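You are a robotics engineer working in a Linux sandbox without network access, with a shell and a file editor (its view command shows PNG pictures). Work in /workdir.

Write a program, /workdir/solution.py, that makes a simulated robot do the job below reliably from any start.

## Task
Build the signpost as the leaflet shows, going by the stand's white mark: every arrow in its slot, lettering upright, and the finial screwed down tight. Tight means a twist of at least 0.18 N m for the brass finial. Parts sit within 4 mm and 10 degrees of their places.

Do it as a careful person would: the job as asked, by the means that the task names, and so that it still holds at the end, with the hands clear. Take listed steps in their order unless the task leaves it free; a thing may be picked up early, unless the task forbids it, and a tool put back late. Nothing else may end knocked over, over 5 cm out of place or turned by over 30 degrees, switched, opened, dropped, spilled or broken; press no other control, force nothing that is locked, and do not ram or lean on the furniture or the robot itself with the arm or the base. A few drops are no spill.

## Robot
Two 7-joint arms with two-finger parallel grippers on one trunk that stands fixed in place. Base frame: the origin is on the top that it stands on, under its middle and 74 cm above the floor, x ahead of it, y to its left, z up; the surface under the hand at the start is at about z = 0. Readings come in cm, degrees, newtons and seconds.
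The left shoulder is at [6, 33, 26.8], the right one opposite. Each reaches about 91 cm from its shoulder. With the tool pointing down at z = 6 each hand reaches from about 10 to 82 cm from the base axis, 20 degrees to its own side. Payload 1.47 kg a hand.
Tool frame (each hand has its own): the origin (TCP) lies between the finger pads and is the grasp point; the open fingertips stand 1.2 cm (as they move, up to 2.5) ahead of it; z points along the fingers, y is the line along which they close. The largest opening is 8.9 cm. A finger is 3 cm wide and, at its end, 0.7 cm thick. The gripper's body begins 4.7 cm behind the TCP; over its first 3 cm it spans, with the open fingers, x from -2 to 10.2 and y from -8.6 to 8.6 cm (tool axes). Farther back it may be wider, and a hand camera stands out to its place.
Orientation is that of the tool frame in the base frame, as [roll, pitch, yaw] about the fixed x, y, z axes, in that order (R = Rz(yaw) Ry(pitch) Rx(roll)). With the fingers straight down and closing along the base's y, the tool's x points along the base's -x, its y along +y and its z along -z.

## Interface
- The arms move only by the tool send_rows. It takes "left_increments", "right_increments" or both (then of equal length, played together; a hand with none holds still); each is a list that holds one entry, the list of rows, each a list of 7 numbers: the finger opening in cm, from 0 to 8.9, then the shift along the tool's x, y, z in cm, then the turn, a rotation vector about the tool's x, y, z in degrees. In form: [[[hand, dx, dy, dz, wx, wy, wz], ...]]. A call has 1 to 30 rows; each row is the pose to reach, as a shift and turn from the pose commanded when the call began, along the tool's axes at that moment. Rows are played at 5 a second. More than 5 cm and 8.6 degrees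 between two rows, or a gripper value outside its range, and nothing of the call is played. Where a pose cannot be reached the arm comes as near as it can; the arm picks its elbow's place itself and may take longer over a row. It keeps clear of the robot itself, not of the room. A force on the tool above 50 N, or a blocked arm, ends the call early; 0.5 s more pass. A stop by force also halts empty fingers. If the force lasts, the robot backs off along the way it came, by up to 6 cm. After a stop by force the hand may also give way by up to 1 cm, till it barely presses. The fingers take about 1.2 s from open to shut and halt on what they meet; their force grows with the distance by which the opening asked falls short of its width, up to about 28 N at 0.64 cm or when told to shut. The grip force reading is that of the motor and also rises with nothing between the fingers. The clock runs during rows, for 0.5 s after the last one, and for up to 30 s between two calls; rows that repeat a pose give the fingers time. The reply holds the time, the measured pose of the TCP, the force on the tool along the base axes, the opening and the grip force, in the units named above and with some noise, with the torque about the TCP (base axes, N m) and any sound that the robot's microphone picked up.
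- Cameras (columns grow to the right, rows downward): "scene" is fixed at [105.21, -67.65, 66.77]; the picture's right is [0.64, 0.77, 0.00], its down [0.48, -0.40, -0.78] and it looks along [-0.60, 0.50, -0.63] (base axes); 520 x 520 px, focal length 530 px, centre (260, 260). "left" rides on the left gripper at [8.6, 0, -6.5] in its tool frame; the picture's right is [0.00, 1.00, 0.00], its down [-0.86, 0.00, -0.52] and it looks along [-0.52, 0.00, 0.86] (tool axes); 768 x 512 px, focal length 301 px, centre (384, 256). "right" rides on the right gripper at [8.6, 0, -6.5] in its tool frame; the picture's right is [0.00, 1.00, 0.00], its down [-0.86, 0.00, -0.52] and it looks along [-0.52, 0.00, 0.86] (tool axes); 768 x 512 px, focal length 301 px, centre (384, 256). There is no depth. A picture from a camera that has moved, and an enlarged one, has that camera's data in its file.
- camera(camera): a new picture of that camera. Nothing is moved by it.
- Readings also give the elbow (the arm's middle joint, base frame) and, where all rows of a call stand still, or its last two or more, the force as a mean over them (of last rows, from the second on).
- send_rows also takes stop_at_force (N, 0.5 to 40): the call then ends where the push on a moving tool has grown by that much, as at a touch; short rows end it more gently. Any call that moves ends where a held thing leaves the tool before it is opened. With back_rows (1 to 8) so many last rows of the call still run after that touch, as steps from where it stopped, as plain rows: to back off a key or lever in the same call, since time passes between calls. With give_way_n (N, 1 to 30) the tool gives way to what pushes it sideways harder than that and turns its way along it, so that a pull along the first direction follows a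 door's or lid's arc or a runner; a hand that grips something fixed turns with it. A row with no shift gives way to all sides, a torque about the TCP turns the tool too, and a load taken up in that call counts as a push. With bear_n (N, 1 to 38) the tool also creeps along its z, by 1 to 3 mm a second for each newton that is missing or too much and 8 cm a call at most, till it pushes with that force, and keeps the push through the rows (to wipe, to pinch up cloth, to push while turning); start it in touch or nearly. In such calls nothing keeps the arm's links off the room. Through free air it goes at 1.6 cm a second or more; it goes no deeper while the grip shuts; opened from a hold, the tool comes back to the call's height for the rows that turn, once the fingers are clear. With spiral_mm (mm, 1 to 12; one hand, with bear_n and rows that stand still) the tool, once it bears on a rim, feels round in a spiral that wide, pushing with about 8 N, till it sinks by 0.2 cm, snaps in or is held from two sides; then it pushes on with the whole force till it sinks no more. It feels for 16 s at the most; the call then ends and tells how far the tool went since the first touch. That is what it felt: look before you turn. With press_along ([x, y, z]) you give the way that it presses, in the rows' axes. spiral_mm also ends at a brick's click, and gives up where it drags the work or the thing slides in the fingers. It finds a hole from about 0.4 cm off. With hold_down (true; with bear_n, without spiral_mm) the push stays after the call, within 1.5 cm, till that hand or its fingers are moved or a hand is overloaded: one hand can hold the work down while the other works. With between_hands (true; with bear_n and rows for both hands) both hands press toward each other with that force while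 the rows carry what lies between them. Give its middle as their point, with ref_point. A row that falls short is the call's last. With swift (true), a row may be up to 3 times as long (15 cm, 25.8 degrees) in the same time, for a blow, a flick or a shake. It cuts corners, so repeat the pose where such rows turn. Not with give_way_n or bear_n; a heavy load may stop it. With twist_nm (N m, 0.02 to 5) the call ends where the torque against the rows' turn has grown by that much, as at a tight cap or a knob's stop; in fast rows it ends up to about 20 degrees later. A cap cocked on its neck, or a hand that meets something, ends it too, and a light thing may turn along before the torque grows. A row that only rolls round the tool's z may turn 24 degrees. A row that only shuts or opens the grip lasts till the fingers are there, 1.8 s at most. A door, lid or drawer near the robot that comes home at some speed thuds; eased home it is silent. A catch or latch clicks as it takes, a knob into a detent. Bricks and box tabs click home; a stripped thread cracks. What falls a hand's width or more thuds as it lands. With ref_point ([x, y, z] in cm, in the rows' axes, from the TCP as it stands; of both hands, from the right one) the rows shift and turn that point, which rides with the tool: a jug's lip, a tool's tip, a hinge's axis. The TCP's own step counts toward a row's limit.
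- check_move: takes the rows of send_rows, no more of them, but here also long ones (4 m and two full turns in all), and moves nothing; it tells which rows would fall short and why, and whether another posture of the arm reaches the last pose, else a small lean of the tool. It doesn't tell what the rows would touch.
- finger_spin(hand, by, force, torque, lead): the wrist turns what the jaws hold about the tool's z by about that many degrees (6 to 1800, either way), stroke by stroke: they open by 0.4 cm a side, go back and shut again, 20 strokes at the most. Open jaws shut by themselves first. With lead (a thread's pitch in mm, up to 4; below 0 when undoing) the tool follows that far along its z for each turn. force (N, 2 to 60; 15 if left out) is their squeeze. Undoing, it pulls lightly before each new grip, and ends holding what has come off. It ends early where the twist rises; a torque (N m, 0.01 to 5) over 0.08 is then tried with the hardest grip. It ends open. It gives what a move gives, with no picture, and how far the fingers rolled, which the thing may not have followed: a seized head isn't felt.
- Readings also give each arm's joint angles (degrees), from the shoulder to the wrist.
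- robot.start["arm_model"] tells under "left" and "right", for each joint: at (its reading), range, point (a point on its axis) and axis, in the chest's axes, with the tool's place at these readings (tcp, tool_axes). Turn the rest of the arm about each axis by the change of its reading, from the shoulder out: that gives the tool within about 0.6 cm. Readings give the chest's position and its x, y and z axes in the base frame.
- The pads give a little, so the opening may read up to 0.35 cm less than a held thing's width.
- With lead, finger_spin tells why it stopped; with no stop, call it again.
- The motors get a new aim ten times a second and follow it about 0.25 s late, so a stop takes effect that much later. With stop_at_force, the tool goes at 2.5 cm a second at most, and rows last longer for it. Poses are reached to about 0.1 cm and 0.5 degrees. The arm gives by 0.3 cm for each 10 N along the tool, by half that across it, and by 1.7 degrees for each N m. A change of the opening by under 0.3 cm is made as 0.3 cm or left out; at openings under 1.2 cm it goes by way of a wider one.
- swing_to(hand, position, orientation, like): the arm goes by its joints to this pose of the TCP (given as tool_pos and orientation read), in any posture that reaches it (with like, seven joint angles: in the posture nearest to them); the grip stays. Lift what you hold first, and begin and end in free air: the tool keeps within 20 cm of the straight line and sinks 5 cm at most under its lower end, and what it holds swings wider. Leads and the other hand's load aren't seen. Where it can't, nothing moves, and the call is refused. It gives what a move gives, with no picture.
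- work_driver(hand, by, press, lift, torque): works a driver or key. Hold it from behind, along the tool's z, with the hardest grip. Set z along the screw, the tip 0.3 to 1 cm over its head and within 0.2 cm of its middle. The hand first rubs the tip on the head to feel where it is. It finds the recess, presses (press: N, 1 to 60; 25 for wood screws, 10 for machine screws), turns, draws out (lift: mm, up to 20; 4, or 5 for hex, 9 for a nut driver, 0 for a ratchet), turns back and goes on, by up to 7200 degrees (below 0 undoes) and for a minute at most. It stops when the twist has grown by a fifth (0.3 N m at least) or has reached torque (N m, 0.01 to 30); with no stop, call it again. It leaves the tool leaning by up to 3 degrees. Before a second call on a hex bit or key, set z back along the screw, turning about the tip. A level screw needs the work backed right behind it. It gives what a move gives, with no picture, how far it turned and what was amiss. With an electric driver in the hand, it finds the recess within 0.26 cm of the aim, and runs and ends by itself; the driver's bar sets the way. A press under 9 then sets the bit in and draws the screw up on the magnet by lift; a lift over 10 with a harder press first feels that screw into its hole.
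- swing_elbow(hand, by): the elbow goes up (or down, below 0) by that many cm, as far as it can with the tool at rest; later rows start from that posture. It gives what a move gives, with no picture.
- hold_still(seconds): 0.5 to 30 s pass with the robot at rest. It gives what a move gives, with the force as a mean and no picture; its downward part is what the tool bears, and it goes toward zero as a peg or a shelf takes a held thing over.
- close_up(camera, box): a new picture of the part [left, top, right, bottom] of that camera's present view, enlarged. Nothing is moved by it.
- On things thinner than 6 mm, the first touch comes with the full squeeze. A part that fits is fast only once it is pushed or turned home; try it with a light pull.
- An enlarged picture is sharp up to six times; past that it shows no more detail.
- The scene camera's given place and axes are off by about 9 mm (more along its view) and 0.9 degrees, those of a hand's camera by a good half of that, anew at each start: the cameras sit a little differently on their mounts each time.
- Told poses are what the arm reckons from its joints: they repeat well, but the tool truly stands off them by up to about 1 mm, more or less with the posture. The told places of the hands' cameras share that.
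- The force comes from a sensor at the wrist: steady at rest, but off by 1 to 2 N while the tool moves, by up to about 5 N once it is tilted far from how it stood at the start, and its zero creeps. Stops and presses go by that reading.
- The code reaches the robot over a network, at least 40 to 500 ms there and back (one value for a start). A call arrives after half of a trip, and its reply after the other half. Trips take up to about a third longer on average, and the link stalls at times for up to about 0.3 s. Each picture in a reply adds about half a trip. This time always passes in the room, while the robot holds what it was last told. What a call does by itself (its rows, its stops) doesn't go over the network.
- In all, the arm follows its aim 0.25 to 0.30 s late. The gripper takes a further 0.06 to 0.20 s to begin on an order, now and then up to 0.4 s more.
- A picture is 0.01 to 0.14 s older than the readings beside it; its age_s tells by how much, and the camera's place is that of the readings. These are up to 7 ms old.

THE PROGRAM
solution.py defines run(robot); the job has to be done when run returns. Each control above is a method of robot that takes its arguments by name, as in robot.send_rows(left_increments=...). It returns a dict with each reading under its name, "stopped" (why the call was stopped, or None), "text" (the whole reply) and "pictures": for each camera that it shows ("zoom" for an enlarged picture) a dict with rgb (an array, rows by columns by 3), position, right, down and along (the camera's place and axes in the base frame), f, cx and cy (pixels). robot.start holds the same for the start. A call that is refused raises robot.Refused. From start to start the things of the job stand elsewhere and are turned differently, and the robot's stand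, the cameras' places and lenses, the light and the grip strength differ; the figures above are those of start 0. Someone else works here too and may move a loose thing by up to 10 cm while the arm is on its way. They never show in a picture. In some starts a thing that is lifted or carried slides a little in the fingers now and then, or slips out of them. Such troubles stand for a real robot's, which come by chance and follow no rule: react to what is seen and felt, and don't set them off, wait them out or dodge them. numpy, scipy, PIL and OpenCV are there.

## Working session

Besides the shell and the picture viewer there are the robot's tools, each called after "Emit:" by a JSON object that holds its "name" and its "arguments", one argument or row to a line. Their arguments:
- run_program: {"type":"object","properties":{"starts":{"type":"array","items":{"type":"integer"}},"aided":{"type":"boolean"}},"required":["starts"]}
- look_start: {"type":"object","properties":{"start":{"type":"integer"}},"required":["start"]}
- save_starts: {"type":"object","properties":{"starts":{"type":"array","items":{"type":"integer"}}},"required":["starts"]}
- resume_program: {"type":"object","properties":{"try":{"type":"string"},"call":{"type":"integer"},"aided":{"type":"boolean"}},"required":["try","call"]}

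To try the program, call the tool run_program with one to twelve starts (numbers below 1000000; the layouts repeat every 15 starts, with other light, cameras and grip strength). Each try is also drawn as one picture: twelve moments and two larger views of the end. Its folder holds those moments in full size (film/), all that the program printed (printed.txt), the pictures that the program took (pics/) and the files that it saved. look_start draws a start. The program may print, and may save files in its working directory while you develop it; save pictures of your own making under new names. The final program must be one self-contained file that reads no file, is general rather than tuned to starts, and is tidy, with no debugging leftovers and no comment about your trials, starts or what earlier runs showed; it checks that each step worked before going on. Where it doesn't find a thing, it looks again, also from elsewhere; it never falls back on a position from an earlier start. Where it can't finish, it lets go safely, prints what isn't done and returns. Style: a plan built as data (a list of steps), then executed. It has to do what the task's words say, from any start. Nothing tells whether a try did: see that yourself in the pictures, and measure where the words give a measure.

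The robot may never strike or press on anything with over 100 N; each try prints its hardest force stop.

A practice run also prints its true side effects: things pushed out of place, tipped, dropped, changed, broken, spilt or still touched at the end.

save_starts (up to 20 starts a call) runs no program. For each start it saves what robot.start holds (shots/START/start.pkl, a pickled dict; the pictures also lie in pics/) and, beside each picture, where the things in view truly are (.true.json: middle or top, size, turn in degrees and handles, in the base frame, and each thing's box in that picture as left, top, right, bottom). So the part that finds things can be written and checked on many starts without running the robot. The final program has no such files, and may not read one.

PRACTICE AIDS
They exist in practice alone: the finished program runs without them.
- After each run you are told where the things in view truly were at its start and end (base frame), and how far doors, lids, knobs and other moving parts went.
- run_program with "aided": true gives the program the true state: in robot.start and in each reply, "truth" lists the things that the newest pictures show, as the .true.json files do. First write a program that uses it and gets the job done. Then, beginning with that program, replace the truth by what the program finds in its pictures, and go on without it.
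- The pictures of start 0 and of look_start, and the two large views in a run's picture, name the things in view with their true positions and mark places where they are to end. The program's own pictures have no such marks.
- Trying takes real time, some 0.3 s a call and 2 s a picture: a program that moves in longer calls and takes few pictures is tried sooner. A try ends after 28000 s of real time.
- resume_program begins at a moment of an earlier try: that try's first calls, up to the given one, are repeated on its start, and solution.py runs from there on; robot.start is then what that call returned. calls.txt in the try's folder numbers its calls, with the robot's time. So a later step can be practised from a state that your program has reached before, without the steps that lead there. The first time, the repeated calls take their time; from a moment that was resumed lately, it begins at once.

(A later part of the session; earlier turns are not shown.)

```bash
cd /workdir && cat dev/src/60_planner.py dev/src/65_plan.py
```

```text
# ---------------------------------------------------------------- choosing grasps and ways

SAFE = 28.5                 # above this height the hand is clear of everything on the table
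SPARE = 0.9                 # how much wider than a thing the fingers open
PAD_HALF, PAD_LENGTH = 1.5, 3.6
WOUND_BACK = 105            # how far the wrist is turned back before it starts the finial on its thread
# Where each kind is grasped: the zone that the pads may press on, the least area of it to cover, and the
# attitudes in which the fingers come down on it and close along y.
GRIP_ZONES = [
    ("arrow", box((-3.7, 3.4), (-0.6, 0.6), (-1.3, 1.3)), 0.8,
     [turn(z=yaw) @ turn(x=roll) for yaw in (0, 180) for roll in (0, 90, 180, 270)]),
    ("block", box((-2.5, 2.5), (-2.5, 2.5), (-1.7, 1.7)), 2.5, [turn(), turn(y=180)]),
    ("collar", box((-1.5, 1.5), (-1.5, 1.5), (-2.0, 2.0)), 2.0, [turn()]),
    ("roof", box((-0.8, 0.8), (-2.9, 2.9), (-0.7, 0.2)), 0.75, [turn(), turn(y=180)]),
    ("finial", box((-0.5, 0.5), (-1.32, 1.32), (-0.13, 0.87)), 0.93, [turn(), turn(y=84), turn(y=-84)]),
    ("finial", box((-0.5, 0.5), (-0.5, 0.5), (-1.65, 1.69)), 0.93, [turn(x=90), turn(x=-90)]),
]
# The turns that leave each kind as it is.
SYMMETRIES = {
    "arrow": [turn()],
    "block": [turn(z=yaw) for yaw in range(0, 360, 90)],
    "collar": [turn(z=yaw) @ turn(x=roll) for yaw in range(0, 360, 90) for roll in (0, 180)],
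    "roof": [turn(z=yaw) for yaw in range(0, 360, 15)],
    "finial": [turn(z=yaw) for yaw in range(0, 360, 15)],
}
# How each kind may be set down for a new grasp: its attitude, the turns to try, and what that costs.
STAGINGS = {
    "arrow": [(turn(), range(0, 360, 30), 4), (turn(y=-90), range(0, 360, 30), 6),
              (turn(x=90), range(0, 360, 60), 4), (turn(x=-90), range(0, 360, 60), 4)],
    "block": [(turn(), (0, 30, 60), 4), (turn(y=90), range(0, 360, 45), 4)],
    "collar": [(turn(), (0, 30, 60), 4)],
    "roof": [(turn(), (0,), 4), (turn(y=90), range(0, 360, 45), 8)],
    "finial": [(turn(), (0,), 4), (turn(y=84), range(0, 360, 45), 6)],
}


@dataclass
class Grasps:
    """Ways to hold a thing: the tool's poses in its frame, its width there, and how poor each hold is."""
    tools: np.ndarray
    widths: np.ndarray
    costs: np.ndarray


@lru_cache(maxsize=None)
def grasps(kind):
    found, surface = [], skin(SHAPES[kind].bulk, 1.0)
    for zone, least, rest in [(zone, least, resting(kind, attitude))
                              for name, zone, least, attitudes in GRIP_ZONES if name == kind for attitude in attitudes]:
        middle, half = rest @ zone[0], zone[1]
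        across = np.argmax(np.abs(middle[1, :3]))
        width = round(2 * half[across], 2)
        lines = [[0.0] if axis == across else np.arange(0.05 - h, h, 0.1) for axis, h in enumerate(half)]
        face = apply(middle, np.stack(np.meshgrid(*lines), -1).reshape(-1, 3))
        tip, stride = finger_tip(width), 0.3 + 0.13 * half[0]
        work = apply(rest, [-4.5 * (kind == "arrow"), 0, 0])
        for lean, gap, along in itertools.product(np.arange(-75, 53, 7.5), (0.2, 0.35, 0.9, 1.6), range(-5, 6)):
            height = gap + PAD_HALF * abs(np.sin(np.radians(lean)))
            tool = shift(along * stride, 0, height) @ downward(0, lean) @ shift(z=-tip)
            x, _, z = apply(inv(tool), face).T
            patch = face[(np.abs(x) < PAD_HALF) & (z < tip) & (z > tip - PAD_LENGTH)]
            if 0.01 * len(patch) < least:
                continue
            if distances(apply(inv(tool) @ rest, surface), hand_boxes(width + SPARE)[4:]).min() > 0.3:
                spread = np.sqrt(patch.var(0).sum())
                found.append((inv(rest) @ tool, width, 1.5 / spread + 0.25 * abs(patch[:, 0].mean() - work[0])))
    tools, widths, costs = map(np.array, zip(*found))
    return Grasps(tools, widths, costs - costs.min())


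def pushes(thing, way):
    """Ways to push a thing that way with a finger, from behind it or astride it; the poses are in the base frame."""
    frame = shift(*thing.at[:2], lowest(thing.kind, thing.pose)) @ turn(z=way)
    hull = apply(inv(frame) @ thing.pose, thing.shape.hull)
    (back, _, _), (front, _, top) = hull.min(0), hull.max(0)
    stances = [(0.0, back - 2.2)] + [(round(front - back, 1), (front + back) / 2)] * int(front - back < 6)
    found = [(frame @ shift(middle, 0, share * top) @ downward(side, lean) @ shift(aside, 0, -finger_tip(width + SPARE)),
              width, 3 * share + abs(lean) / 12 + abs(aside) + (width == 0))
             for (width, middle), share, side, lean, aside
             in itertools.product(stances, (0.25, 0.55, 0.78), (-90, 90), (0, 12, -12, 25), (0, -0.8, 0.8))]
    return Grasps(*map(np.array, zip(*found)))


class Relief:
    """The height of everything on the table, widened by each of some margins."""

    CELL, CORNER, SIZE = 0.15, np.array([-45.0, -100.0]), np.array([1050, 1200])
    MARGINS = (0.15, 0.3, 0.6, 1.2)

    def __init__(self, boxes):
        self.heights = np.zeros(self.SIZE, np.float32)
        for part in boxes:
            ends = self.cells(corners([part]))
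            rows, columns = (slice(low, high + 1) for low, high in zip(ends.min(0), ends.max(0)))
            enter, leave = crossing(self.spots(np.mgrid[rows, columns], 200), -UP, *part)
            self.heights[rows, columns] = np.maximum(self.heights[rows, columns], (enter < leave) * (200 - enter))
        self.layers = [self.widened(self.heights, margin) + margin for margin in self.MARGINS]

    def cells(self, points):
        return np.clip(((points[..., :2] - self.CORNER) / self.CELL).astype(int), 0, self.SIZE - 1)

    def spots(self, cells, height):
        x, y = (self.CORNER[axis] + (cells[axis] + 0.5) * self.CELL for axis in (0, 1))
        return np.stack([x, y, 0 * x + height], -1)

    def widened(self, heights, margin):
        return cv2.dilate(heights, cv2.getStructuringElement(cv2.MORPH_ELLIPSE, (2 * round(margin / self.CELL) + 1,) * 2))

    def margins(self, poses, points):
        """For each of the poses, how many of the margins the points keep."""
        points = points @ np.swapaxes(poses[:, :3, :3], 1, 2) + poses[:, None, :3, 3]
        cells = self.cells(points) @ [self.SIZE[1], 1]
        return sum((points[..., 2] >= layer.ravel()[cells]).all(1) for layer in self.layers)

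    def crowding(self, tools, width):
        """What it costs that the hand, open and shut, comes near to other things at each of its poses."""
        fingers, body = np.array([np.inf, 2.0, 0.1, 0, 0]), np.array([np.inf, np.inf, 3.0, 0.7, 0])
        wide, shut = hand_boxes(width + SPARE), hand_boxes(width)
        ends = np.r_[skin(wide[:4], 0.4), skin(shut[:4:2], 0.6)]
        costs = np.zeros(len(tools))
        for points, prices, share in ((corners(wide[:4]), fingers, 1e-3), (corners(wide[4:]), body, 1e-3),
                                      (ends, fingers, 1), (skin(wide[4:], 1.1), body, 1)):
            live = np.flatnonzero(costs < np.inf)
            for batch in np.array_split(live, len(live) // 100 + 1):
                costs[batch] += share * prices[self.margins(tools[batch], points)]
        return costs


@dataclass
class Route:
    """A way between the free air and a pose of the tool: the high pose, its posture, and the poses below it."""
    high: np.ndarray
    joints: np.ndarray
    above: np.ndarray
    near: np.ndarray
    tool: np.ndarray


@dataclass
class Place:
    """Where a thing is or may be put, and what each grasp costs there: by arm, symmetry and grasp."""
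    pose: np.ndarray
    tools: np.ndarray
    costs: np.ndarray
    price: float = 0.0

    def strike(self, arm, tool):
        """Rules out the poses of an arm's tool that are like this one."""
        turned = np.abs(self.tools[..., :3, :3] - tool[:3, :3]).max((-1, -2))
        self.costs[arm, (norm(self.tools[..., :3, 3] - tool[:3, 3], axis=-1) < 1.6) & (turned < 0.08)] = np.inf


@dataclass
class Leg:
    """One move of a thing: the arm, its route, and the thing's width and pose in the fingers."""
    arm: Arm
    route: Route
    width: float
    hold: np.ndarray
    stage: np.ndarray           # where it is left; None if it goes to its seat
    pushed: bool = False


class Planner:
    """Plans how the arms can take one thing somewhere, with everything else where it is."""

    def __init__(self, arms, scene, thing, barred):
        self.arms, self.scene, self.thing, self.barred = arms, scene, thing, barred
        self.room = scene.tall(thing)
        bases = [part for arm in arms for part in moved(shift(*arm.pivots[0, :2]), disc(9, 0, 3) + disc(7.5, 0, 34))]
        self.relief = Relief(scene.bulk(thing) + bases)
        self.routes, self.stages = {}, []

    def place(self, pose, holds, price=0.0, seat=False):
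        kind = self.thing.kind
        tools = (pose @ np.array(SYMMETRIES[kind]))[:, None] @ holds.tools
        leans = np.degrees(np.arccos(np.clip(-tools[..., 2, 2], -1, 1)))
        costs = np.where((leans < 78) & (np.abs(tools[..., 2, 1]) < 0.6), (leans / 60) ** 2, np.inf)
        costs += 6 * np.abs(tools[..., 2, 1])
        if seat and kind == "arrow":
            sight = tools[..., :3, :3] @ CAMERA_AT + tools[..., :3, 3] - apply(pose, [-4.5, 0, 0])
            costs += 2 * np.arccos(sight[..., 2] / norm(sight, axis=-1)) + np.where(holds.widths > 2, np.inf, 0)
            costs += 6 * (sight @ pose[:3, 0] < -1.2) * (pose[2, 3] < POST_TOP - BLOCK_HEIGHT)
        strains = np.array([arm.strain(tools) for arm in self.arms])
        if seat and kind == "finial":
            costs[(leans > 6) | (norm(tools[..., :2, 3] - pose[:2, 3], axis=-1) > 0.25)] = np.inf
            strains += [2 - 2 * tools[..., :3, 0] @ level(heading(pose[:3, 3] - arm.pivots[1]) + WOUND_BACK)
                        for arm in self.arms]
        for width in set(holds.widths):
            live = (costs + strains.min(0) < np.inf) & (holds.widths == width)
            costs[live] += self.relief.crowding(tools[live], width)
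        return self.unbarred(Place(pose, tools, costs + strains, price))

    def unbarred(self, place):
        for arm, tool in self.barred:
            place.strike(self.arms.index(arm), tool)
        return place

    def route(self, arm, tool, width, hold):
        """A way up from a pose of the tool with the thing in the fingers, or None."""
        near = shift(*3.5 * unit(UP - tool[2, 1] * tool[:3, 1])) @ tool
        above = shift(z=5) @ near
        points = np.r_[skin(hand_boxes(width + SPARE), 1.1), apply(hold, skin(self.thing.shape.bulk, 1.0))]
        rise = max(SAFE - apply(above, points)[:, 2].min(), 0)
        inward = unit((arm.pivots[1] - tool[:3, 3]) * [1, 1, 0])
        for joints in arm.postures(tool):
            joints = arm.follow([tool, near, above], joints, self.room)
            for pull in (0, 8, 16, -8, 26) if joints is not None else ():
                path = np.array([shift(*share * (pull * inward + rise * UP)) @ above
                                 for share in np.linspace(0, 1, 21)[1:]])
                if pull and self.relief.margins(path, points).min() < 3:
                    continue
                upper = arm.follow(path[3::4], joints, self.room)
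                if upper is not None:
                    return Route(path[-1], upper, above, near, tool)
        return None

    def confirm(self, place, holds, arm, grasp):
        """The route for the best way to use a grasp at a place; if there is none, poses like it are struck out."""
        tool = place.tools[np.argmin(place.costs[arm, :, grasp]), grasp]
        key = arm, tool.round(2).tobytes()
        if key not in self.routes:
            self.routes[key] = self.route(self.arms[arm], tool, holds.widths[grasp], inv(holds.tools[grasp]))
        if self.routes[key] is None:
            place.strike(arm, tool)
        return self.routes[key]

    def chain(self, start, stages, goal, holds):
        """The cost and the first leg of the cheapest way from the start, by way of two stages at most."""
        places = [start, *stages, goal]
        prices = np.array([np.inf] + [stage.price for stage in stages] + [np.inf])
        effort = np.array([arm.reluctance for arm in self.arms])[:, None] + holds.costs
        ease = np.array([place.costs.min(1).ravel() for place in places])
        while True:
            carrying, onto, tables = ease[-1], np.full(ease.shape[1], len(places) - 1), []
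            for _ in range(3 if stages else 1):
                totals = ease + carrying + effort.ravel()
                tables.append((totals.min(1), totals.argmin(1), onto))
                totals = ease + (tables[-1][0] + prices)[:, None]
                carrying, onto = totals.min(0), totals.argmin(0)
            depth = int(np.argmin([table[0][0] for table in tables]))
            if tables[depth][0][0] == np.inf:
                return np.inf, None
            at, stops = 0, []
            for _, choices, onto in tables[depth::-1]:
                stops += [(at, choices[at]), (onto[choices[at]], choices[at])]
                at = stops[-1][0]
            routes = []
            for at, choice in stops:
                routes.append(self.confirm(places[at], holds, *divmod(choice, len(holds.costs))))
                if routes[-1] is None:
                    ease[at] = places[at].costs.min(1).ravel()
                    break
            else:
                arm, grasp = divmod(stops[0][1], len(holds.costs))
                stage = places[stops[1][0]].pose if depth else None
                hold = inv(routes[0].tool) @ start.pose
                return tables[depth][0][0], Leg(self.arms[arm], routes[0], holds.widths[grasp], hold, stage)

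    def free_spots(self, count):
        """Level places between the boards, the stand and the leaflet, as far as can be from other things."""
        relief, ground = self.relief, self.scene.all("board", "stand", "leaflet")
        known = np.zeros(relief.SIZE, np.uint8)
        rim = relief.cells(np.concatenate([apply(thing.pose, thing.shape.hull) for thing in ground]))
        cv2.fillConvexPoly(known, cv2.convexHull(np.int32(rim[:, ::-1])), 1)
        spots = relief.spots(np.indices(relief.SIZE), relief.heights)
        on_board = np.abs(relief.heights - BOARD_TOP) < 0.1
        flat = np.maximum(away(~on_board), away((relief.heights > 0.1) | (known == 0))) * relief.CELL > 5.2
        room = np.minimum(away(relief.heights > BOARD_TOP + 0.3), 0.6 * away(relief.heights > 8)) * relief.CELL
        stretch = np.abs(norm(spots[..., :2] - self.arms[0].pivots[1, :2], axis=-1) - 46)
        merit = np.where(flat, np.minimum(room, 12) - 0.2 * stretch, -np.inf)
        for _ in range(count):
            best = np.unravel_index(np.argmax(merit), merit.shape)
            if merit[best] > -np.inf:
                yield spots[best]
            merit[norm(spots - spots[best], axis=-1) < 14] = -np.inf

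    def stagings(self):
        """The poses in which the thing may be set down, each with its price."""
        kind = self.thing.kind
        return [(shift(*spot) @ turn(z=yaw) @ resting(kind, attitude), price + 0.2 * rank)
                for rank, spot in enumerate(self.free_spots(2))
                for attitude, yaws, price in STAGINGS[kind] for yaw in yaws]

    def carry_from(self, pose, goal, holds):
        """The cost and the first leg of the way from a pose; if need be, the fingers tip an arrow a little."""
        kind = self.thing.kind
        for angle in (0, 7, -7, 15, -15) if kind == "arrow" else (0,):
            tipped = resting(kind, pose @ turn(x=angle), lowest(kind, pose))
            if tipped[2, 3] < pose[2, 3] + 0.22:
                start = self.place(tipped, holds)
                cost, leg = self.chain(start, [], goal, holds)
                if cost > 9 and start.costs.min() < np.inf:
                    self.stages = self.stages or [self.place(stage, holds, price) for stage, price in self.stagings()]
                    cost, leg = self.chain(start, self.stages, goal, holds)
                if leg:
                    return cost, leg
        return np.inf, None

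    def push(self, way, length):
        """The cost and the leg that push the thing that way over level ground."""
        thing, relief = self.thing, self.relief
        run, body = shift(*length * level(way)), apply(thing.pose, 0.8 * thing.shape.hull)
        cells = relief.cells(body + np.arange(1, length + 0.5, 0.5)[:, None, None] * level(way))
        if np.abs(relief.heights[cells[..., 0], cells[..., 1]] - lowest(thing.kind, thing.pose)).max() > 0.5:
            return np.inf, None
        ways = pushes(thing, way)
        costs = np.array([ways.costs + 0.3 * length + arm.reluctance for arm in self.arms])
        for tools in (ways.tools, run @ ways.tools):
            costs += [arm.strain(tools) for arm in self.arms]
            for width in set(ways.widths):
                costs[:, ways.widths == width] += relief.crowding(tools[ways.widths == width], width)
        place = self.unbarred(Place(thing.pose, ways.tools, costs))
        while costs.min() < np.inf:
            index, choice = np.unravel_index(np.argmin(costs), costs.shape)
            arm, tool, width = self.arms[index], ways.tools[choice], ways.widths[choice]
            route = self.route(arm, tool, width, inv(tool) @ thing.pose)
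            if route and arm.follow([route.above, tool, run @ tool], route.joints, self.room) is not None:
                return costs.min(), Leg(arm, route, width, inv(tool) @ thing.pose, run @ thing.pose, pushed=True)
            place.strike(index, tool)
        return np.inf, None

    def next_leg(self, seat):
        """The first move on the thing's way to its seat, or None; what can't be grasped is pushed clear first."""
        pose, holds, rounded = self.thing.pose, grasps(self.thing.kind), self.thing.kind in ("finial", "roof")
        goal = self.place(seat, holds, seat=True)
        least, best = self.carry_from(pose, goal, holds)
        ways = heading(pose[:3, np.argmin(np.abs(pose[2, :3]))]) + np.arange(0, 360, 22.5 if rounded else 90)
        for way, length in itertools.product(ways, (3, 5, 8)) if best is None else ():
            cost, leg = self.push(way, length)
            if leg:
                landings = (shift(*slack * level(way)) @ leg.stage for slack in (0, -1))
                cost += sum(min(self.carry_from(landing, goal, holds)[0], 50) for landing in landings) / 2
            if cost < least:
                least, best = cost, leg
        self.cost = least
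        return best

    def way_down(self, arm, poses):
        """The route that takes the thing in the arm's fingers to the best of the poses, or None."""
        holds = Grasps(inv(arm.hold)[None], np.array([arm.span]), np.zeros(1))
        places, index = [self.place(pose, holds) for pose in poses], self.arms.index(arm)
        while True:
            place = min(places, key=lambda place: place.costs[index].min())
            if place.costs[index].min() == np.inf:
                return None
            route = self.confirm(place, holds, index, 0)
            if route:
                return route
# ---------------------------------------------------------------- the plan

@dataclass
class Step:
    """A part and its place: the height of its middle and, for an arrow, its way from the mark (anticlockwise)."""
    kind: str
    height: float
    colour: str = ""
    way: float = 0.0

    def __str__(self):
        return f"{self.name} at {self.height:.1f} cm"

    @property
    def name(self):
        return f"{self.colour} {self.kind}".strip()

    @property
    def seat(self):
        """The part's pose in the stand's frame."""
        return turn(z=self.way) @ shift(ARROW_OUT * (self.kind == "arrow"), 0, self.height)

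    @property
    def lead(self):
        """The point of the part that goes in first, in its own frame."""
        return np.array([-4.5 * (self.kind == "arrow"), 0, lowest(self.kind, turn())])

    @property
    def entry(self):
        """How far above its seat the part enters its slot or meets what goes through it."""
        if self.kind == "arrow":
            return BLOCK_HEIGHT / 2 - SLOT_FLOOR
        return (STUD_TOP if self.kind in ("roof", "finial") else POST_TOP) - self.height - self.lead[2]

    @property
    def block_height(self):
        """For an arrow, the height of its block's middle."""
        return self.height + self.lead[2] - SLOT_FLOOR


# The leaflet's tiers from the bottom up: each is a block with these arrows.
TIERS = [{"yellow": 0, "blue": -90, "red": 90}, {"orange": -90, "green": 180},
         {"white": 0, "purple": 90}, {"pink": -90, "black": 90}]


def make_plan():
    plan, top = [Step("collar", FOOT_TOP + COLLAR_HEIGHT / 2)], FOOT_TOP + COLLAR_HEIGHT
    for arrows in TIERS:
        middle, top = top + BLOCK_HEIGHT / 2, top + BLOCK_HEIGHT
        plan += [Step("block", middle)]
        plan += [Step("arrow", middle + SLOT_FLOOR + 1.3, colour, way) for colour, way in arrows.items()]
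    return plan + [Step("roof", top + 0.7), Step("finial", top + 1.4 + 1.65)]
```

```bash
cd /workdir && cat dev/src/70_worker.py dev/src/80_handler.py
```

```text
# ---------------------------------------------------------------- getting about and looking

PARKING = {"left": shift(0, 78, 42) @ downward(60), "right": shift(32, -53, 45) @ downward(0)}
# Where the camera stands to look the table over, and where it looks; and how both shift for a second look.
SURVEY = [((26, 20, 48), (23, 9, 0)), ((46, 1, 50), (41.5, -9.5, 0)), ((65, -22.5, 46), (62, -31, 0)),
          ((56.5, -45, 50), (61.5, -32, 0)), ((38, -26, 52), (43, -13, 0)), ((18, -3, 50), (21, 7, 0))]
SURVEY_SHIFTS = [(0, 0, 0), (7, -7, -3), (-2, 7, 6)]
LEAFLET_VIEW = np.array([(60, -31, 46), (40, -54, 13)])
# How the camera stands to the stand while its mount is measured: its way, its tilt, and how far aside it aims.
STAND_VIEWS = [(100, 14, 0), (10, -12, 17), (10, 30, 0), (10, 14, -19), (-80, 14, 0), (-160, 22, 0)]


class Worker:
    """Moves the arms about above the table and keeps the scene up to date."""

    def __init__(self, robot):
        readings = dict(robot.start)
        self.right, self.left = self.arms = [Arm(robot, name, readings) for name in ("right", "left")]
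        for arm, other in itertools.permutations(self.arms):
            arm.neighbour = other.bulk(next(other.postures(PARKING[other.name])))
        self.fixed = Camera(robot, "scene", readings)
        self.scene = Scene()

    def travel(self, arm, pose, joints):
        """Swings the arm between high poses, by neutral postures where the way is not free; tells if it got there."""
        tall, hand = self.scene.tall(arm.load), np.r_[skin(hand_boxes(round(arm.opening)), 2.5), arm.outline()]
        floor = 22 if self.scene.all("leaflet") else SAFE

        def clearance(posture):
            points = apply(arm.forward(posture)[0], hand)
            return min(points[:, 2].min() - floor, distances(points, tall).min() - 3, arm.leeway(posture, tall))

        def leeway(start, end):
            count = int(np.abs(end - start).max() / 7) + 3
            return min(map(clearance, np.linspace(start, end, count)[1:-1])) - tightest

        tightest = min(0, clearance(arm.joints), max(clearance(joints), -2))
        roll = (arm.joints[6] + joints[6]) / 2
        neutral = [np.array([angle, -10, 0, 92, 0, 102, roll]) for angle in (20, 45, -5, 62, -30)]
        ways, refusals = [], 0
        for vias in itertools.chain([()], zip(neutral), itertools.permutations(neutral[1:], 2)):
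            stops = [arm.joints, *vias, joints]
            ways.append((min(map(leeway, stops, stops[1:])), vias))
            if ways[-1][0] > -0.3:
                if arm.swing_by(vias, pose, joints):
                    return True
                refusals += 1
                if refusals == 2:
                    return False
        room, vias = max(ways, key=lambda way: way[0] - 0.3 * len(way[1]))
        return room + tightest > -3 and arm.swing_by(vias, pose, joints)

    def park(self, arm):
        pose = PARKING[arm.name]
        if apart(arm.aim, pose)[0] > 1 and not self.travel(arm, pose, next(arm.postures(pose))):
            raise Trouble(f"the {arm.name} arm finds no way to its parking place")

    def ready(self, arm):
        """Gets the other arm out of the way, and this one's camera measured."""
        self.park(self.left if arm is self.right else self.right)
        if arm.mount is None and self.scene.stand:
            middle = self.scene.stand.at + 10 * UP
            views = [self.look(arm, middle + 38 * (turn(z=yaw) @ turn(y=tilt))[:3, 2], middle, 36, yaw, aside)
                     for yaw, tilt, aside in np.add(STAND_VIEWS, [heading(middle - arm.pivots[1]), 0, 0])]
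            others = self.scene.blinds(shift(*middle), self.scene.stand)
            pose = calibrate(arm, views, self.scene.stand.pose, others)
            if pose is None:
                raise Astray("the views of the stand don't agree")
            self.scene.put_stand(pose)
            if self.fixed.mount is None:
                calibrate_fixed(self.fixed, pose, others + arm.bulk(arm.joints))

    def aim_camera(self, arm, eye, target, yaw):
        """Brings the camera to the eye, looking at the target, with the hand high; tells whether it could."""
        tall = self.scene.tall(arm.load)
        for twist in (0, 30, -30, 60, -60, 100, -100, 140, -140, 180):
            pose = facing(eye, target, yaw + twist)
            hand = apply(pose, arm.outline())
            pose = shift(z=max(SAFE - hand[:, 2].min(), 0)) @ pose
            if distances(hand, TRUNK).min() > 6 and slant(pose) > 135 and arm.strain(pose) < np.inf:
                for joints in arm.postures(pose):
                    if arm.leeway(joints, tall) > 1:
                        return self.travel(arm, pose, joints)
        return False

    def look(self, arm, eye, target, width, yaw, aside=0.0):
        """A view of the target from the eye, or from as near to it as the arm gets; the camera may aim aside."""
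        inward = unit((arm.pivots[1] - eye) * [1, 1, 0])
        if any(self.aim_camera(arm, eye + pull * inward, target + aside * level(yaw + 90), yaw)
               for pull in (0, 5, 10, 16, 23, -8)):
            return arm.picture(target, width)
        raise Trouble(f"the {arm.name} camera can't be brought to look at {target.round()}")

    def close_views(self, thing, earlier):
        """Two new slanting views of a part from different sides, the first one on its lettering if it has any."""
        arm, views, blinds = self.right, [], self.scene.blinds(thing.pose, thing)
        surface = apply(thing.pose, thing.shape.points)
        eyes = [thing.at + 39 * UP + reach * level(way) for way in range(0, 360, 30) for reach in (14, 26, 40)]

        def merit(eye):
            way = unit(eye - thing.at)
            worth = -4 * hidden(surface, eye, blinds).mean() - norm((eye - arm.aim[:3, 3])[:2]) / 150
            worth -= sum(norm(eye - view.pose[:3, 3]) < 8 for view in earlier)
            if views:
                return worth + min(norm(way - unit(views[0].pose[:3, 3] - thing.at)), 0.7)
            return worth + 2 * min(abs(way @ thing.pose[:3, 1]), 0.65) * (thing.kind == "arrow") + 0.5 * way[2]

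        for _ in range(2):
            if any(self.aim_camera(arm, eye, thing.at, heading(eye - thing.at))
                   for eye in sorted(eyes, key=merit, reverse=True)):
                views.append(arm.picture(thing.at, 30))
        return views

    def examine(self, views):
        """Looks closely at the parts that are in doubt, and forgets those that prove to be none."""
        scene, close = self.scene, []
        scene.name_arrows(views)
        for thing in sorted(scene.all(*PARTS), key=lambda thing: thing.at[1] - thing.at[0]):
            for attempt in range(3):
                if attempt and not thing.sure:
                    close += self.close_views(thing, close)
                showing = [view for view in close if view.sees(apply(thing.pose, thing.shape.hull)).all()]
                if not thing.sure and len(showing) > 1:
                    scene.settle(thing, showing)
            if not thing.sure:
                scene.things.remove(thing)
                scene.mirages.append(thing)

    def find_stand(self, views):
        scene = self.scene
        found = scene.confirm(scene.stand, views) if scene.stand else None
        if found and found.score > 0.6:
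            return scene.put_stand(found.pose)
        rough = next(EdgeSpace(views, 0.45).peaks("stand", LYING["stand"][0], False, 1), None)
        if rough is None:
            raise Astray("the stand is not to be seen")
        scene.things += [] if scene.stand else [Thing("stand", rough)]
        scene.put_stand(rough)
        if self.right.mount is not None:
            scene.put_stand(scene.confirm(scene.stand, views, 1.0).pose)

    def survey(self):
        """Looks the table over, and again from elsewhere, till every thing is found."""
        arm, scene = self.right, self.scene
        self.park(self.left)
        if not arm.load:
            arm.set_grip(WIDE)
        for offset in np.array(SURVEY_SHIFTS):
            views = [self.look(arm, eye + offset, target + offset * [1, 1, 0], 78, 45) for eye, target in SURVEY]
            self.find_stand(views)
            facing_leaflet = self.look(arm, *LEAFLET_VIEW, 72, 45)
            self.ready(arm)
            for thing in scene.loose("leaflet", "board", *PARTS):
                if thing not in (self.left.load, arm.load):
                    found = scene.confirm(thing, [facing_leaflet, *views])
                    thing.pose = found.pose
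                    if found.score < 0.55:
                        scene.things.remove(thing)
            if not scene.all("leaflet"):
                scene.things.append(Thing("leaflet", find_leaflet([facing_leaflet, *views], LEAFLET_VIEW[1]).pose))
            scene.mirages = []
            for _ in range(3):
                mirages = len(scene.mirages)
                scene.discover(views)
                self.examine(views)
                if len(scene.mirages) == mirages:
                    break
            if not any(map(scene.lacking, COUNTS)):
                return
# ---------------------------------------------------------------- taking parts up and setting them down

GUARD = {"stop_at_force": 7}                        # among the things, every move ends at a touch
FEEL = {"stop_at_force": 3, "stride": 0.1}          # a slow move that is meant to touch
HOVER = 0.9                                         # how far above its place a part is lined up
# How far a part may move in the tool's frame as the fingers shut on it, and when it slides between them.
SHUTTING = (0.01, 0.08, 0.01, 0.4, 0.1, 0.4)
SLIDING = (0.4, 0.01, 0.4, 0.1, 6.0, 0.1)


def in_hand(hold, deviations):
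    """The covariance of a held thing's pose in its own axes, from deviations in the tool's axes."""
    return carry(inv(hold)) * np.square(deviations) @ carry(inv(hold)).T


class Handler(Worker):
    """Grasps, carries and releases parts, and checks each of these."""

    def __init__(self, robot):
        super().__init__(robot)
        self.barred = []        # the arms and tool poses that have failed

    def planner(self, thing):
        return Planner(self.arms, self.scene, thing, self.barred)

    def check_scene(self, view):
        """Makes sure that the things in a view are still where they were."""
        scene = self.scene
        for thing in scene.loose("stand", *PARTS):
            if thing is not view.camera.load:
                found = scene.confirm(thing, [view], 0.8 if thing is scene.stand else 0.3)
                if found.count > 50 and found.score < 0.55:
                    log("LOW", thing, thing.at, round(found.score, 2), found.count)
                if found.count > 50 and found.score < 0.4:
                    raise Astray(f"the {thing} is not where it was")
                if thing is scene.stand and found.count > 80 and found.score > 0.65:
                    log("stand", round(found.score, 2), found.count, to_step(inv(thing.pose) @ found.pose))
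                    scene.put_stand(found.pose)

    def side_views(self, arm):
        """The fixed camera's view of the load, if that is by the stand and in sight."""
        thing, pose, lens = arm.load, arm.load_pose, self.fixed.lens
        lens.blinds = arm.bulk(arm.joints, round(arm.opening, 1))
        if (self.fixed.mount is None or norm(pose[:3, 3] - self.scene.stand.at - 16 * UP) > 14
                or lens.sees(apply(pose, thing.shape.hull), self.scene.blinds(pose, thing)).mean() < 0.3):
            return []
        view = self.fixed.zoom(pose[:3, 3], 16)
        view.blinds, view.wobble = lens.blinds, 0.0006
        return [view]

    def check_hold(self, arm, view=None):
        """Measures how the load sits in the fingers."""
        thing, (hold, doubt) = arm.load, arm.taken
        if not arm.grips_load:
            raise Astray(f"the {thing} is no longer in the fingers")
        views = [view or arm.picture(arm.load_pose[:3, 3], 17), *self.side_views(arm)]
        views[0].load, views[0].swell = [], 0.03
        others = self.scene.blinds(arm.load_pose, thing)
        found = fit(thing.shape, arm.pose @ hold, views, others, doubt, (0.2, 0.12, 0.08, 0.06))
        slack, reaches, slid = doubt + in_hand(hold, SLIDING), (0.4, 0.25, 0.15, 0.1, 0.06), found
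        for x, z, tilt in itertools.product((0, -0.6, 0.6), (0, 0.5, -0.5, 1.0), (0, -12, 12)):
            start = arm.pose @ shift(x, 0, z + 1) @ turn(y=tilt) @ shift(z=-1) @ hold
            other = fit(thing.shape, start, views, others, slack, reaches)
            slid = other if other.score > slid.score + 0.02 else slid
            if slid.score > 0.68:
                break
        log("hold", thing, len(views), round(found.score, 2), found.count, to_step(inv(arm.pose) @ found.pose @ inv(hold)),
            "loose", round(slid.score, 2), to_step(inv(arm.pose) @ slid.pose @ inv(hold)))
        record(self, arm, views, others)
        if slid.score > max(found.score + 0.12 / len(views), 0.6):
            log("SLID")
            found = slid
            arm.taken = inv(arm.pose) @ found.pose, found.doubt + in_hand(hold, SHUTTING)
        arm.hold = inv(arm.pose) @ found.pose
        views[0].load, views[0].swell = moved(found.pose, thing.shape.bulk), arm.lens.swell

    def approach(self, arm, route):
        """Brings the hand to the high end of a route."""
        self.barred.append((arm, route.tool))
        if not self.travel(arm, route.high, route.joints):
            raise Unreachable(f"the {arm.name} arm can't get over {route.tool[:3, 3].round()}")
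        self.barred.pop()
        arm.route = route

    def vet(self, arm):
        """Makes sure that the arm, with its fingers as they are, can follow its route down."""
        route = arm.route
        if not arm.can_go(route.above, route.near, route.tool):
            self.barred.append((arm, route.tool))
            raise Unreachable(f"the {arm.name} arm can't get to {route.tool[:3, 3].round()}")

    def rise(self, arm):
        """Draws the hand straight up, and on into the free air by the way that it came."""
        low = apply(arm.aim, arm.outline())[:, 2].min()
        if not self.scene.stand and low < SAFE + 9:
            arm.go(shift(z=SAFE + 10 - low) @ arm.aim, **GUARD)
        elif arm.route and low < SAFE - 1:
            arm.go(shift(z=max(arm.route.above[2, 3] - arm.aim[2, 3], 0)) @ arm.aim, arm.route.high, **GUARD)
        arm.route = None

    def reach_for(self, thing, leg):
        """Brings the hand near to a part, after a last close look; returns the part's fit and the tool's pose on it."""
        arm, route = leg.arm, leg.route
        arm.set_grip(WIDE)
        self.approach(arm, route)
        views = [arm.picture(thing.at, 60)]
        self.check_scene(views[0])
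        arm.set_grip(leg.width + SPARE)
        self.vet(arm)
        self.barred.append((arm, route.tool))
        arm.go(route.above, **GUARD)
        views.append(arm.picture(thing.at, 16))
        found = self.scene.confirm(thing, views)
        log("sight", thing, round(found.score, 2), found.count, to_step(inv(thing.pose) @ found.pose))
        if found.score < 0.5:
            raise Astray(f"the {thing} is not where it was")
        correction, thing.pose = found.pose @ inv(thing.pose), found.pose
        arm.go(correction @ route.near, **GUARD)
        return found, correction @ route.tool

    def fetch(self, thing, leg):
        """Takes a part up."""
        arm = leg.arm
        found, tool = self.reach_for(thing, leg)
        near = arm.aim
        arm.go(tool, **GUARD)
        arm.set_grip(0)
        arm.hold, arm.span = inv(arm.pose) @ tool @ leg.hold, leg.width
        log("grip", arm.opening, leg.width, arm.reading("grasp_force"))
        if not arm.grips_load:
            arm.set_grip(leg.width + SPARE)
            raise Astray(f"the fingers missed the {thing}")
        self.barred.pop()
        arm.load, arm.taken = thing, (arm.hold, found.doubt + in_hand(arm.hold, SHUTTING))
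        arm.go(near, leg.route.above, leg.route.high, stride=2)
        self.check_hold(arm)

    def push(self, thing, leg):
        """Pushes a part along with a finger, and looks where it has come to lie."""
        arm, run = leg.arm, leg.stage[:3, 3] - thing.at
        arm.go(self.reach_for(thing, leg)[1], **GUARD)
        arm.move(shift(*run + 0.6 * unit(run)) @ arm.aim, stride=0.25, stop_at_force=5)
        thing.pose = shift(*run) @ thing.pose
        arm.go(shift(*-0.4 * unit(run)) @ arm.aim)
        self.rise(arm)
        self.survey()

    def let_go(self, arm):
        """Opens the fingers, draws the hand up, and returns the fit of the part as it has come to rest."""
        thing, thing.pose = arm.load, arm.load_pose
        arm.set_grip(arm.span + SPARE)
        arm.load = None
        arm.go(shift(z=arm.route.above[2, 3] - arm.aim[2, 3]) @ arm.aim, **GUARD)
        found = self.scene.confirm(thing, [arm.picture(thing.at, 16)], 0.3)
        log("left", thing, round(found.score, 2), found.count, to_step(inv(thing.pose) @ found.pose))
        self.rise(arm)
        return found

    def set_down(self, arm, poses):
        """Sets the load down on the table or a board, in the best of the poses."""
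        thing = arm.load
        route = self.planner(thing).way_down(arm, poses)
        if route is None:
            raise Trouble(f"there is no way to set the {thing} down")
        pose = route.tool @ arm.hold
        self.approach(arm, route)
        self.vet(arm)
        self.check_scene(arm.picture(pose[:3, 3], 60))
        arm.go(route.above, route.near, **GUARD)
        self.check_hold(arm)
        arm.go(shift(z=HOVER) @ pose @ inv(arm.hold), **GUARD)
        if not arm.move(shift(z=-2.5 * HOVER) @ arm.aim, **FEEL):
            raise Astray(f"the {thing} finds nothing to stand on")
        found = self.let_go(arm)
        if found.score < 0.5:
            raise Astray(f"the {thing} did not stay as it was set down")
        thing.pose = found.pose

    def put_aside(self, arm):
        """Sets the load down in a free place, or else where it was taken from."""
        planner = self.planner(arm.load)
        poses = [pose for pose, _ in planner.stagings()]
        self.set_down(arm, poses if planner.way_down(arm, poses) else [arm.load.pose])
```

```bash
cd /workdir && cat dev/src/85_builder.py dev/src/90_run.py dev/src/50_scene.py
```

```text
# ---------------------------------------------------------------- building the signpost

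TIGHT = 0.18                # the least twist (N m) of a tight finial,
FIRM = 0.27                 # and the twist that it is turned to
ATTEMPTS = 10               # for each step


def nearest_alike(kind, pose, to):
    """Of the poses that look the same as this one, the one that is turned least from another."""
    return max((pose @ alike for alike in SYMMETRIES[kind]), key=lambda twin: np.sum(twin[:3, :3] * to[:3, :3]))


class Builder(Handler):
    """Puts the parts in their places, step by step."""

    def sighting_poses(self, arm, planner, over, socket):
        """Two poses beside the one over the socket, from which the camera sees the socket well."""
        points = np.r_[skin(hand_boxes(arm.span), 0.8), apply(arm.hold, skin(arm.load.shape.bulk, 0.5))]
        blinds = hand_boxes(arm.span)[:10] + moved(arm.hold, arm.load.shape.bulk)
        sight, counts = unit(apply(over, CAMERA_AT) - apply(socket.pose, socket.shape.hull).mean(0)), {}
        for way in range(0, 360, 30):
            path = np.array([shift(*share * 4.5 * level(way)) @ over for share in np.linspace(0, 1, 6)])
            if planner.relief.margins(path, points).min() > 1:
                counts[way] = len(arm.lens.outline(socket.shape, inv(path[-1]) @ socket.pose, blinds)[0])

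        def merit(ways):
            return min(map(counts.get, ways)) * norm(np.cross(level(ways[0]) - level(ways[1]), sight)) ** 0.5

        ways = max(itertools.combinations(counts, 2), key=merit, default=counts)
        return [shift(*4.5 * level(way)) @ over for way in ways]

    def sight(self, arm, opening):
        """A view of an opening and the load, which also tells how the load sits."""
        middle = arm.load_pose[:3, 3]
        view = arm.picture(0.6 * opening + 0.4 * middle, 12 + 1.4 * norm(middle - opening))
        self.check_hold(arm, view)
        return view

    def find_seat(self, arm, step, socket, views):
        """Fits the post's tip, or the block that takes an arrow; returns the load's place by it."""
        stand, slotted = self.scene.stand, step.kind == "arrow"
        others = self.scene.blinds(socket.pose, arm.load, socket, stand) + moved(stand.pose, stand.shape.solids) * slotted
        found = fit(socket.shape, socket.pose, views, others, (0.2, 0.2, 0.04, 0.1, 0.1, 2 if slotted else 0.2),
                    (0.25, 0.15, 0.1, 0.06))
        log("socket", round(found.score, 2), found.count, to_step(inv(socket.pose) @ found.pose))
        if found.score < 0.45:
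            raise Astray("the stand is not where it was")
        frame = nearest_alike("block", found.pose, stand.pose) @ shift(z=-step.block_height * slotted)
        seat = nearest_alike(step.kind, frame @ step.seat, arm.load_pose)
        return shift(*seat[:3, 3]) @ upright(seat)

    def line_up(self, arm, step):
        """Brings the load just over its opening, and looks at that from both sides; returns the socket and views."""
        thing, scene, planner = arm.load, self.scene, self.planner(arm.load)
        route = planner.way_down(arm, [scene.stand.pose @ step.seat])
        if route is None:
            raise Stuck(f"the {thing} can't be put in its place as it is held")
        seat = inv(scene.stand.pose) @ route.tool @ arm.hold
        self.approach(arm, route)
        self.vet(arm)
        self.check_hold(arm)
        self.check_scene(arm.picture(scene.stand.at + 10 * UP, 45))
        socket, seat = Thing("tip", scene.stand.pose), scene.stand.pose @ seat
        if step.kind == "arrow":
            socket = min(scene.all("block"), key=lambda block: norm(block.at - scene.stand.at - step.height * UP))
        over = shift(z=step.entry + (3.3 if step.kind in ("collar", "block") else 1.5)) @ seat @ inv(arm.hold)
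        arm.go(over, **GUARD)
        views = []
        for pose in self.sighting_poses(arm, planner, over, socket):
            arm.go(over, pose)
            views.append(self.sight(arm, apply(seat, step.lead) + step.entry * UP))
        arm.go(over)
        return socket, views

    def touch_down(self, arm, step, socket, views):
        """Lowers the load from over its opening to well within it; returns its place, and whether it met anything."""
        seat = self.find_seat(arm, step, socket, views)
        arm.go(shift(z=step.entry + 1.5 * HOVER) @ seat @ inv(arm.hold), stride=1, **GUARD)
        views.append(self.sight(arm, apply(arm.load_pose, step.lead)))
        seat = self.find_seat(arm, step, socket, views)
        arm.go(shift(z=step.entry + HOVER) @ seat @ inv(arm.hold), stride=0.5, **GUARD)
        met = arm.move(shift(z=-HOVER - 1.1) @ arm.aim, **FEEL)
        if met:
            log("RIM", to_step(inv(shift(z=step.entry) @ seat) @ arm.load_pose), arm.reading("ft_force"))
        return seat, bool(met)

    def enter(self, arm, step):
        """Gets the load onto the post or into its slot, feeling round where it meets the rim; returns its place."""
        socket, views = self.line_up(arm, step)
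        for radius in (2.5, 3.5, 4.5):
            seat, met = self.touch_down(arm, step, socket, views)
            if not met:
                return seat
            height = arm.pose[2, 3]
            arm.feel_down(5, radius)
            log("FELT", to_step(inv(seat) @ arm.load_pose), arm.reading("ft_force"))
            if arm.pose[2, 3] < height - 0.5 and arm.load_pose[2, 3] < seat[2, 3] + step.entry - 0.6:
                return seat
            arm.go(shift(z=1.5 * HOVER) @ arm.aim, stride=0.5)
        raise Stuck(f"the {arm.load} won't go into its place")

    def insert(self, arm, step):
        """Slides the load down the post, or its slot, till it rests in its place; a jam is eased by turning it."""
        seat = self.enter(arm, step)

        def left():
            return arm.load_pose[2, 3] - seat[2, 3]

        for jams in range(7):
            if left() < 2.5 or not arm.move(shift(z=HOVER - left()) @ arm.aim, **GUARD):
                arm.move(shift(z=-max(left(), 0) - 0.7) @ arm.aim, **FEEL)
            log("SEATED", to_step(inv(seat) @ arm.load_pose), arm.reading("ft_force"), arm.reading("wrist_torque"))
            if left() > 0.25:
                self.check_hold(arm)
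            if left() < 0.25:
                return
            pose = arm.load_pose
            eased = upright(pose) @ turn(y=-min(1 + jams, 3) * (step.kind == "arrow")) @ inv(pose)
            eased[:3, 3] = 0
            arm.move(about(apply(pose, step.lead + UP), eased) @ arm.aim)
            arm.feel_down(6 + jams, 2.5)
            log("FELT", to_step(inv(seat) @ arm.load_pose), arm.reading("ft_force"))
        if left() > 0.8:
            raise Stuck(f"the {arm.load} is jammed on the way to its place")

    def start_thread(self, arm, step):
        """Gives the finial its first turn on the stud, and tries it with a light pull."""
        socket, views = self.line_up(arm, step)
        seat, met = self.touch_down(arm, step, socket, views)
        if met:
            start, room = arm.aim, min(arm.limits[6, 1] - 15 - arm.joints[6], 260)
            arm.move(*[shift(z=-0.06 - PITCH * angle / 360) @ about(arm.load_pose[:3, 3], turn(z=-angle)) @ start
                       for angle in np.linspace(0, room, 38)])
            log("TURNED", room, to_step(inv(seat) @ arm.load_pose), arm.reading("ft_force"))
            low = arm.aim
            if arm.move(shift(z=0.5) @ low, **FEEL):
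                log("PULLED", to_step(inv(seat) @ arm.load_pose), arm.reading("ft_force"))
                return arm.go(low)
        raise Stuck("the finial doesn't take the thread")

    def twist(self, arm):
        """Turns the finial with the hardest grip; returns the twist that it bears."""
        def torque():
            return arm.reading("wrist_torque")[2]

        zero = np.mean([arm.set_grip(arm.grip) or torque() for _ in range(5)])
        start, twists = arm.aim, []
        arm.set_grip(0)
        while len(twists) < 14 and np.mean([0, 0, *twists][-2:]) < FIRM:
            arm.move(arm.aim @ turn(z=1.5))
            twists.append(torque() - zero)
        arm.set_grip(arm.span + SPARE)
        arm.go(start)
        log("TWISTS", np.array(twists))
        return max(np.mean(twists[-2:]) * (len(twists) < 14), np.mean(twists[-8:]))

    def screw(self, arm, step):
        """Screws the finial down and tight."""
        self.start_thread(arm, step)
        for _ in range(7):
            stopped = arm.spin(1000, FIRM)
            log("SPUN", stopped, arm.load_pose[2, 3], arm.reading("ft_force"))
            if stopped or arm.load_pose[2, 3] < step.height - 0.2:
                twist = self.twist(arm)
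                print(f"the finial bears a twist of {twist:.2f} N m")
                if twist >= TIGHT:
                    return
        print("not done: the finial is not tight")

    def mount(self, arm, step):
        """Puts the load in its place on the stand, and sees that it sits there."""
        thing = arm.load
        (self.screw if step.kind == "finial" else self.insert)(arm, step)
        thing.seat = step.seat
        found = self.let_go(arm)
        if not self.accept(step, thing, found) and not self.find_seated(step, thing):
            raise Astray(f"the {thing} is not in its place")

    def accept(self, step, thing, found):
        """Counts a part as mounted if its fit shows it in its place."""
        stand = self.scene.stand.pose
        seat = nearest_alike(step.kind, stand @ step.seat, found.pose)
        distance, angle = apart(seat, found.pose)
        log("accept", round(found.score, 2), round(distance, 2), round(angle, 1))
        if found.score < 0.55 or distance > 0.38 or angle > 9:
            return False
        thing.pose = shift(*found.pose[:2, 3], seat[2, 3]) @ upright(found.pose)
        thing.seat = inv(stand) @ thing.pose
        return True

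    def find_seated(self, step, thing):
        """Looks whether a part that has left the fingers is in its place; if not, it counts as lost."""
        thing.pose, thing.seat = self.scene.stand.pose @ step.seat, step.seat
        self.scene.things.remove(thing)
        self.ready(self.right)
        if not self.accept(step, thing, self.scene.confirm(thing, self.close_views(thing, []), 0.3)):
            return False
        self.scene.things.append(thing)
        return True

    def next_leg(self, step):
        """The part for a step, and its next carry."""
        scene = self.scene
        things = [thing for thing in scene.loose(step.kind) if thing.colour == step.colour]
        if not things:
            raise Astray(f"no {step.name} is to be seen")
        for thing in sorted(things, key=lambda thing: norm(thing.at - scene.stand.at)):
            planner = self.planner(thing)
            leg = planner.next_leg(scene.stand.pose @ step.seat)
            log("====", step, thing.at, planner.cost, leg and (leg.arm.name, leg.pushed, leg.stage is not None))
            if leg:
                return thing, leg
        raise Astray(f"there is no way to take hold of the {step.name}")

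    def is_done(self, step):
        return any(thing.seat is not None and norm(thing.seat[:3, 3] - step.seat[:3, 3]) < 1
                   for thing in self.scene.all(step.kind))

    def perform(self, step):
        """Brings a part to its place, setting it down on the way where it needs a new grasp."""
        for arm in self.arms:
            if arm.load:
                self.ready(arm)
                self.mount(arm, step)
        for _ in range(7):
            if self.is_done(step):
                return
            thing, leg = self.next_leg(step)
            self.ready(leg.arm)
            if leg.pushed:
                self.push(thing, leg)
                continue
            self.fetch(thing, leg)
            if leg.stage is None:
                self.mount(leg.arm, step)
            else:
                self.set_down(leg.arm, [leg.stage])
        raise Trouble(f"the {step.name} is getting no nearer to its place")

    def recover(self, step, trouble):
        """Gets the hands clear after a trouble, and the scene up to date."""
        for arm in self.arms:
            lost = arm.load if arm.load and not arm.grips_load else None
            if lost:
                arm.load = None
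            self.rise(arm)
            if lost:
                self.find_seated(step, lost)
        if not isinstance(trouble, (Unreachable, Stuck)):
            self.survey()
        for arm in self.arms:
            if arm.load and isinstance(trouble, Stuck):
                self.ready(arm)
                self.put_aside(arm)

    def achieve(self, step, trouble=None):
        """Performs a step, and tries again where something goes wrong; tells whether it is done."""
        for _ in range(ATTEMPTS):
            try:
                if trouble:
                    self.recover(step, trouble)
                self.perform(step)
                return True
            except Trouble as new:
                trouble = new
                print(f"{step}: {trouble}")
                log("TROUBLE", step, trouble)
        return False

    def finish(self):
        """Sets down what is still held, and takes the hands away."""
        for arm in self.arms:
            try:
                self.rise(arm)
                if arm.load and arm.grips_load:
                    self.ready(arm)
                    self.put_aside(arm)
                self.park(arm)
            except Trouble as trouble:
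                print(trouble)
def run(robot):
    builder, plan = Builder(robot), make_plan()
    trouble = Astray("nothing has been seen yet")
    while plan and builder.achieve(plan[0], trouble):
        plan, trouble = plan[1:], None
    builder.finish()
    for step in plan:
        print(f"not done: {step}")
# ---------------------------------------------------------------- what is on the table

COUNTS = {"board": 2, "block": 4, "arrow": 9, "roof": 1, "collar": 1, "finial": 1}
# The rounds of a search: which kinds, how many of their ways to lie, whether tipped too, and the score asked.
SEARCHES = [(["board"], 1, False, 0.45), (PARTS[:4], 1, False, 0.68), (PARTS, 3, False, 0.68),
            (PARTS, 3, True, 0.6), (PARTS, 3, True, 0.42)]


@dataclass(eq=False)
class Thing:
    kind: str
    pose: np.ndarray
    sure: bool = True           # whether its pose is beyond doubt, an arrow's top and bottom included
    colour: str = ""
    seat: np.ndarray = None     # its pose in the stand's frame, once it is on the stand

    def __str__(self):
        return f"{self.colour} {self.kind}".strip()

    @property
    def shape(self):
        return SHAPES[self.kind]

    @property
    def at(self):
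        return self.pose[:3, 3]


class Scene:
    """The things as they were last seen."""

    def __init__(self):
        self.things = []
        self.mirages = []       # what looked like a part, but was none when seen closely

    def all(self, *kinds):
        return [thing for thing in self.things if thing.kind in kinds]

    def loose(self, *kinds):
        return [thing for thing in self.all(*kinds) if thing.seat is None]

    @property
    def stand(self):
        return next(iter(self.all("stand")), None)

    def put_stand(self, pose):
        self.stand.pose = pose
        for thing in self.things:
            if thing.seat is not None:
                thing.pose = pose @ thing.seat

    def bulk(self, *but):
        """The room that is taken, as boxes."""
        return TRUNK + [part for thing in self.things if thing not in but
                        for part in moved(thing.pose, thing.shape.bulk)]

    def tall(self, *but):
        """The boxes that an arm's links might meet."""
        return [part for part in self.bulk(*but) if corners([part])[:, 2].max() > 6.5]

    def blinds(self, pose, *but):
        """The boxes that may hide a thing at that pose."""
        near = [thing for thing in self.things if thing not in but and
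                (thing.kind in ("stand", "board", "leaflet") or norm(thing.at - pose[:3, 3]) < 14 + thing.at[2])]
        return TRUNK[:2] + [part for thing in near for part in moved(thing.pose, thing.shape.bulk)]

    def lacking(self, kind):
        return COUNTS[kind] - len(self.all(kind))

    def fits_in(self, kind, pose):
        """Whether a thing could be there, with all the others where they are."""
        if any(mirage.kind == kind and norm(mirage.at - pose[:3, 3]) < 1.5 for mirage in self.mirages):
            return False
        inner = apply(pose, 0.7 * SHAPES[kind].hull)
        inner = np.r_[inner, (inner + pose[:3, 3]) / 2, [pose[:3, 3]]]
        return inner[:, 2].min() > -0.1 and distances(inner, self.bulk()).min() > -0.1

    def confirm(self, thing, views, radius=0.5):
        """Fits a thing that was seen before; returns the fit."""
        others = self.blinds(thing.pose, thing)
        if thing.kind not in PARTS:
            return align(thing.shape, thing.pose, views, radius, others, slack=(0.3, 0.3, 0.05, 0.05, 0.05, 0.5),
                         reaches=(0.4, 0.3, 0.2, 0.12))
        found = align(thing.shape, thing.pose, views, radius, others, slack=(0.3, 0.3, 0.3, 3, 3, 3))
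        return found if thing.seat is not None else laid_flat(thing.kind, found, views, others)

    def tint(self, pose, half, views, *but):
        """The logarithms of the colour of a box's upper face over those of the boards."""
        wood = [paint(*moved(board.pose, board.shape.bulk)[0], views, self.bulk(board)) for board in self.all("board")]
        return paint(pose, half, views, self.blinds(pose, *but)) - np.mean(wood or 0, axis=0)

    def looks_right(self, kind, pose, views):
        """Whether a thing has the colour of its kind, where that is telling: the finial is of brass."""
        if kind != "finial":
            return True
        red, _, blue = self.tint(shift(*apply(pose, BALL_AT * UP)), (0.9, 0.9, 1.0), views)
        log("tint", pose[:3, 3], round(red - blue, 2))
        return red - blue > -0.15

    def discover(self, views):
        """Searches the views for the things that are lacking, the plainly lying ones first."""
        for kinds, ways, tipped, enough in SEARCHES:
            kinds, boards = [kind for kind in kinds if self.lacking(kind)], self.all("board")
            if not kinds:
                continue
            space = EdgeSpace(views, 0.3, [board.pose for board in boards], self.bulk(*boards))
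            candidates = [(kind, refine(kind, pose, views, self.blinds(pose)))
                          for kind in kinds for lying in LYING[kind][:ways]
                          for pose in space.peaks(kind, lying, tipped, self.lacking(kind) + len(self.mirages) + 2)]
            for kind, found in sorted(candidates, key=lambda candidate: -candidate[1].score):
                if (found.score > enough and self.lacking(kind) and self.fits_in(kind, found.pose)
                        and self.looks_right(kind, found.pose, views)):
                    plain = kind != "arrow" and found.score > 0.72 and slant(found.pose) < 1
                    self.things.append(Thing(kind, found.pose, sure=plain or kind == "board"))

    def name_arrows(self, views):
        """Gives the arrows that have no colour yet those that are left over."""
        arrows = [arrow for arrow in self.all("arrow") if not arrow.colour]
        colours = [colour for colour in ARROWS if all(arrow.colour != colour for arrow in self.all("arrow"))]
        paints = [self.tint(arrow.pose, (4.7, 0.6, 1.3), views, arrow) for arrow in arrows]
        gaps = np.array([[norm(seen - ARROWS[colour][1]) for colour in colours] for seen in paints])
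        for row, column in zip(*linear_sum_assignment(gaps)) if arrows else ():
            arrows[row].colour = colours[column]

    def settle(self, thing, views):
        """Makes sure of a part from close views; an arrow's word tells its top from its bottom."""
        others = self.blinds(thing.pose, thing)
        found = refine(thing.kind, thing.pose, views, others)
        if found.score < 0.58:
            return
        thing.pose, thing.sure = found.pose, True
        if thing.kind == "arrow":
            margin = uprightness(ARROWS[thing.colour][0], thing.pose, views, others)
            thing.pose, thing.sure = thing.pose @ turn(x=180 * (margin < 0)), abs(margin) > 0.3
```

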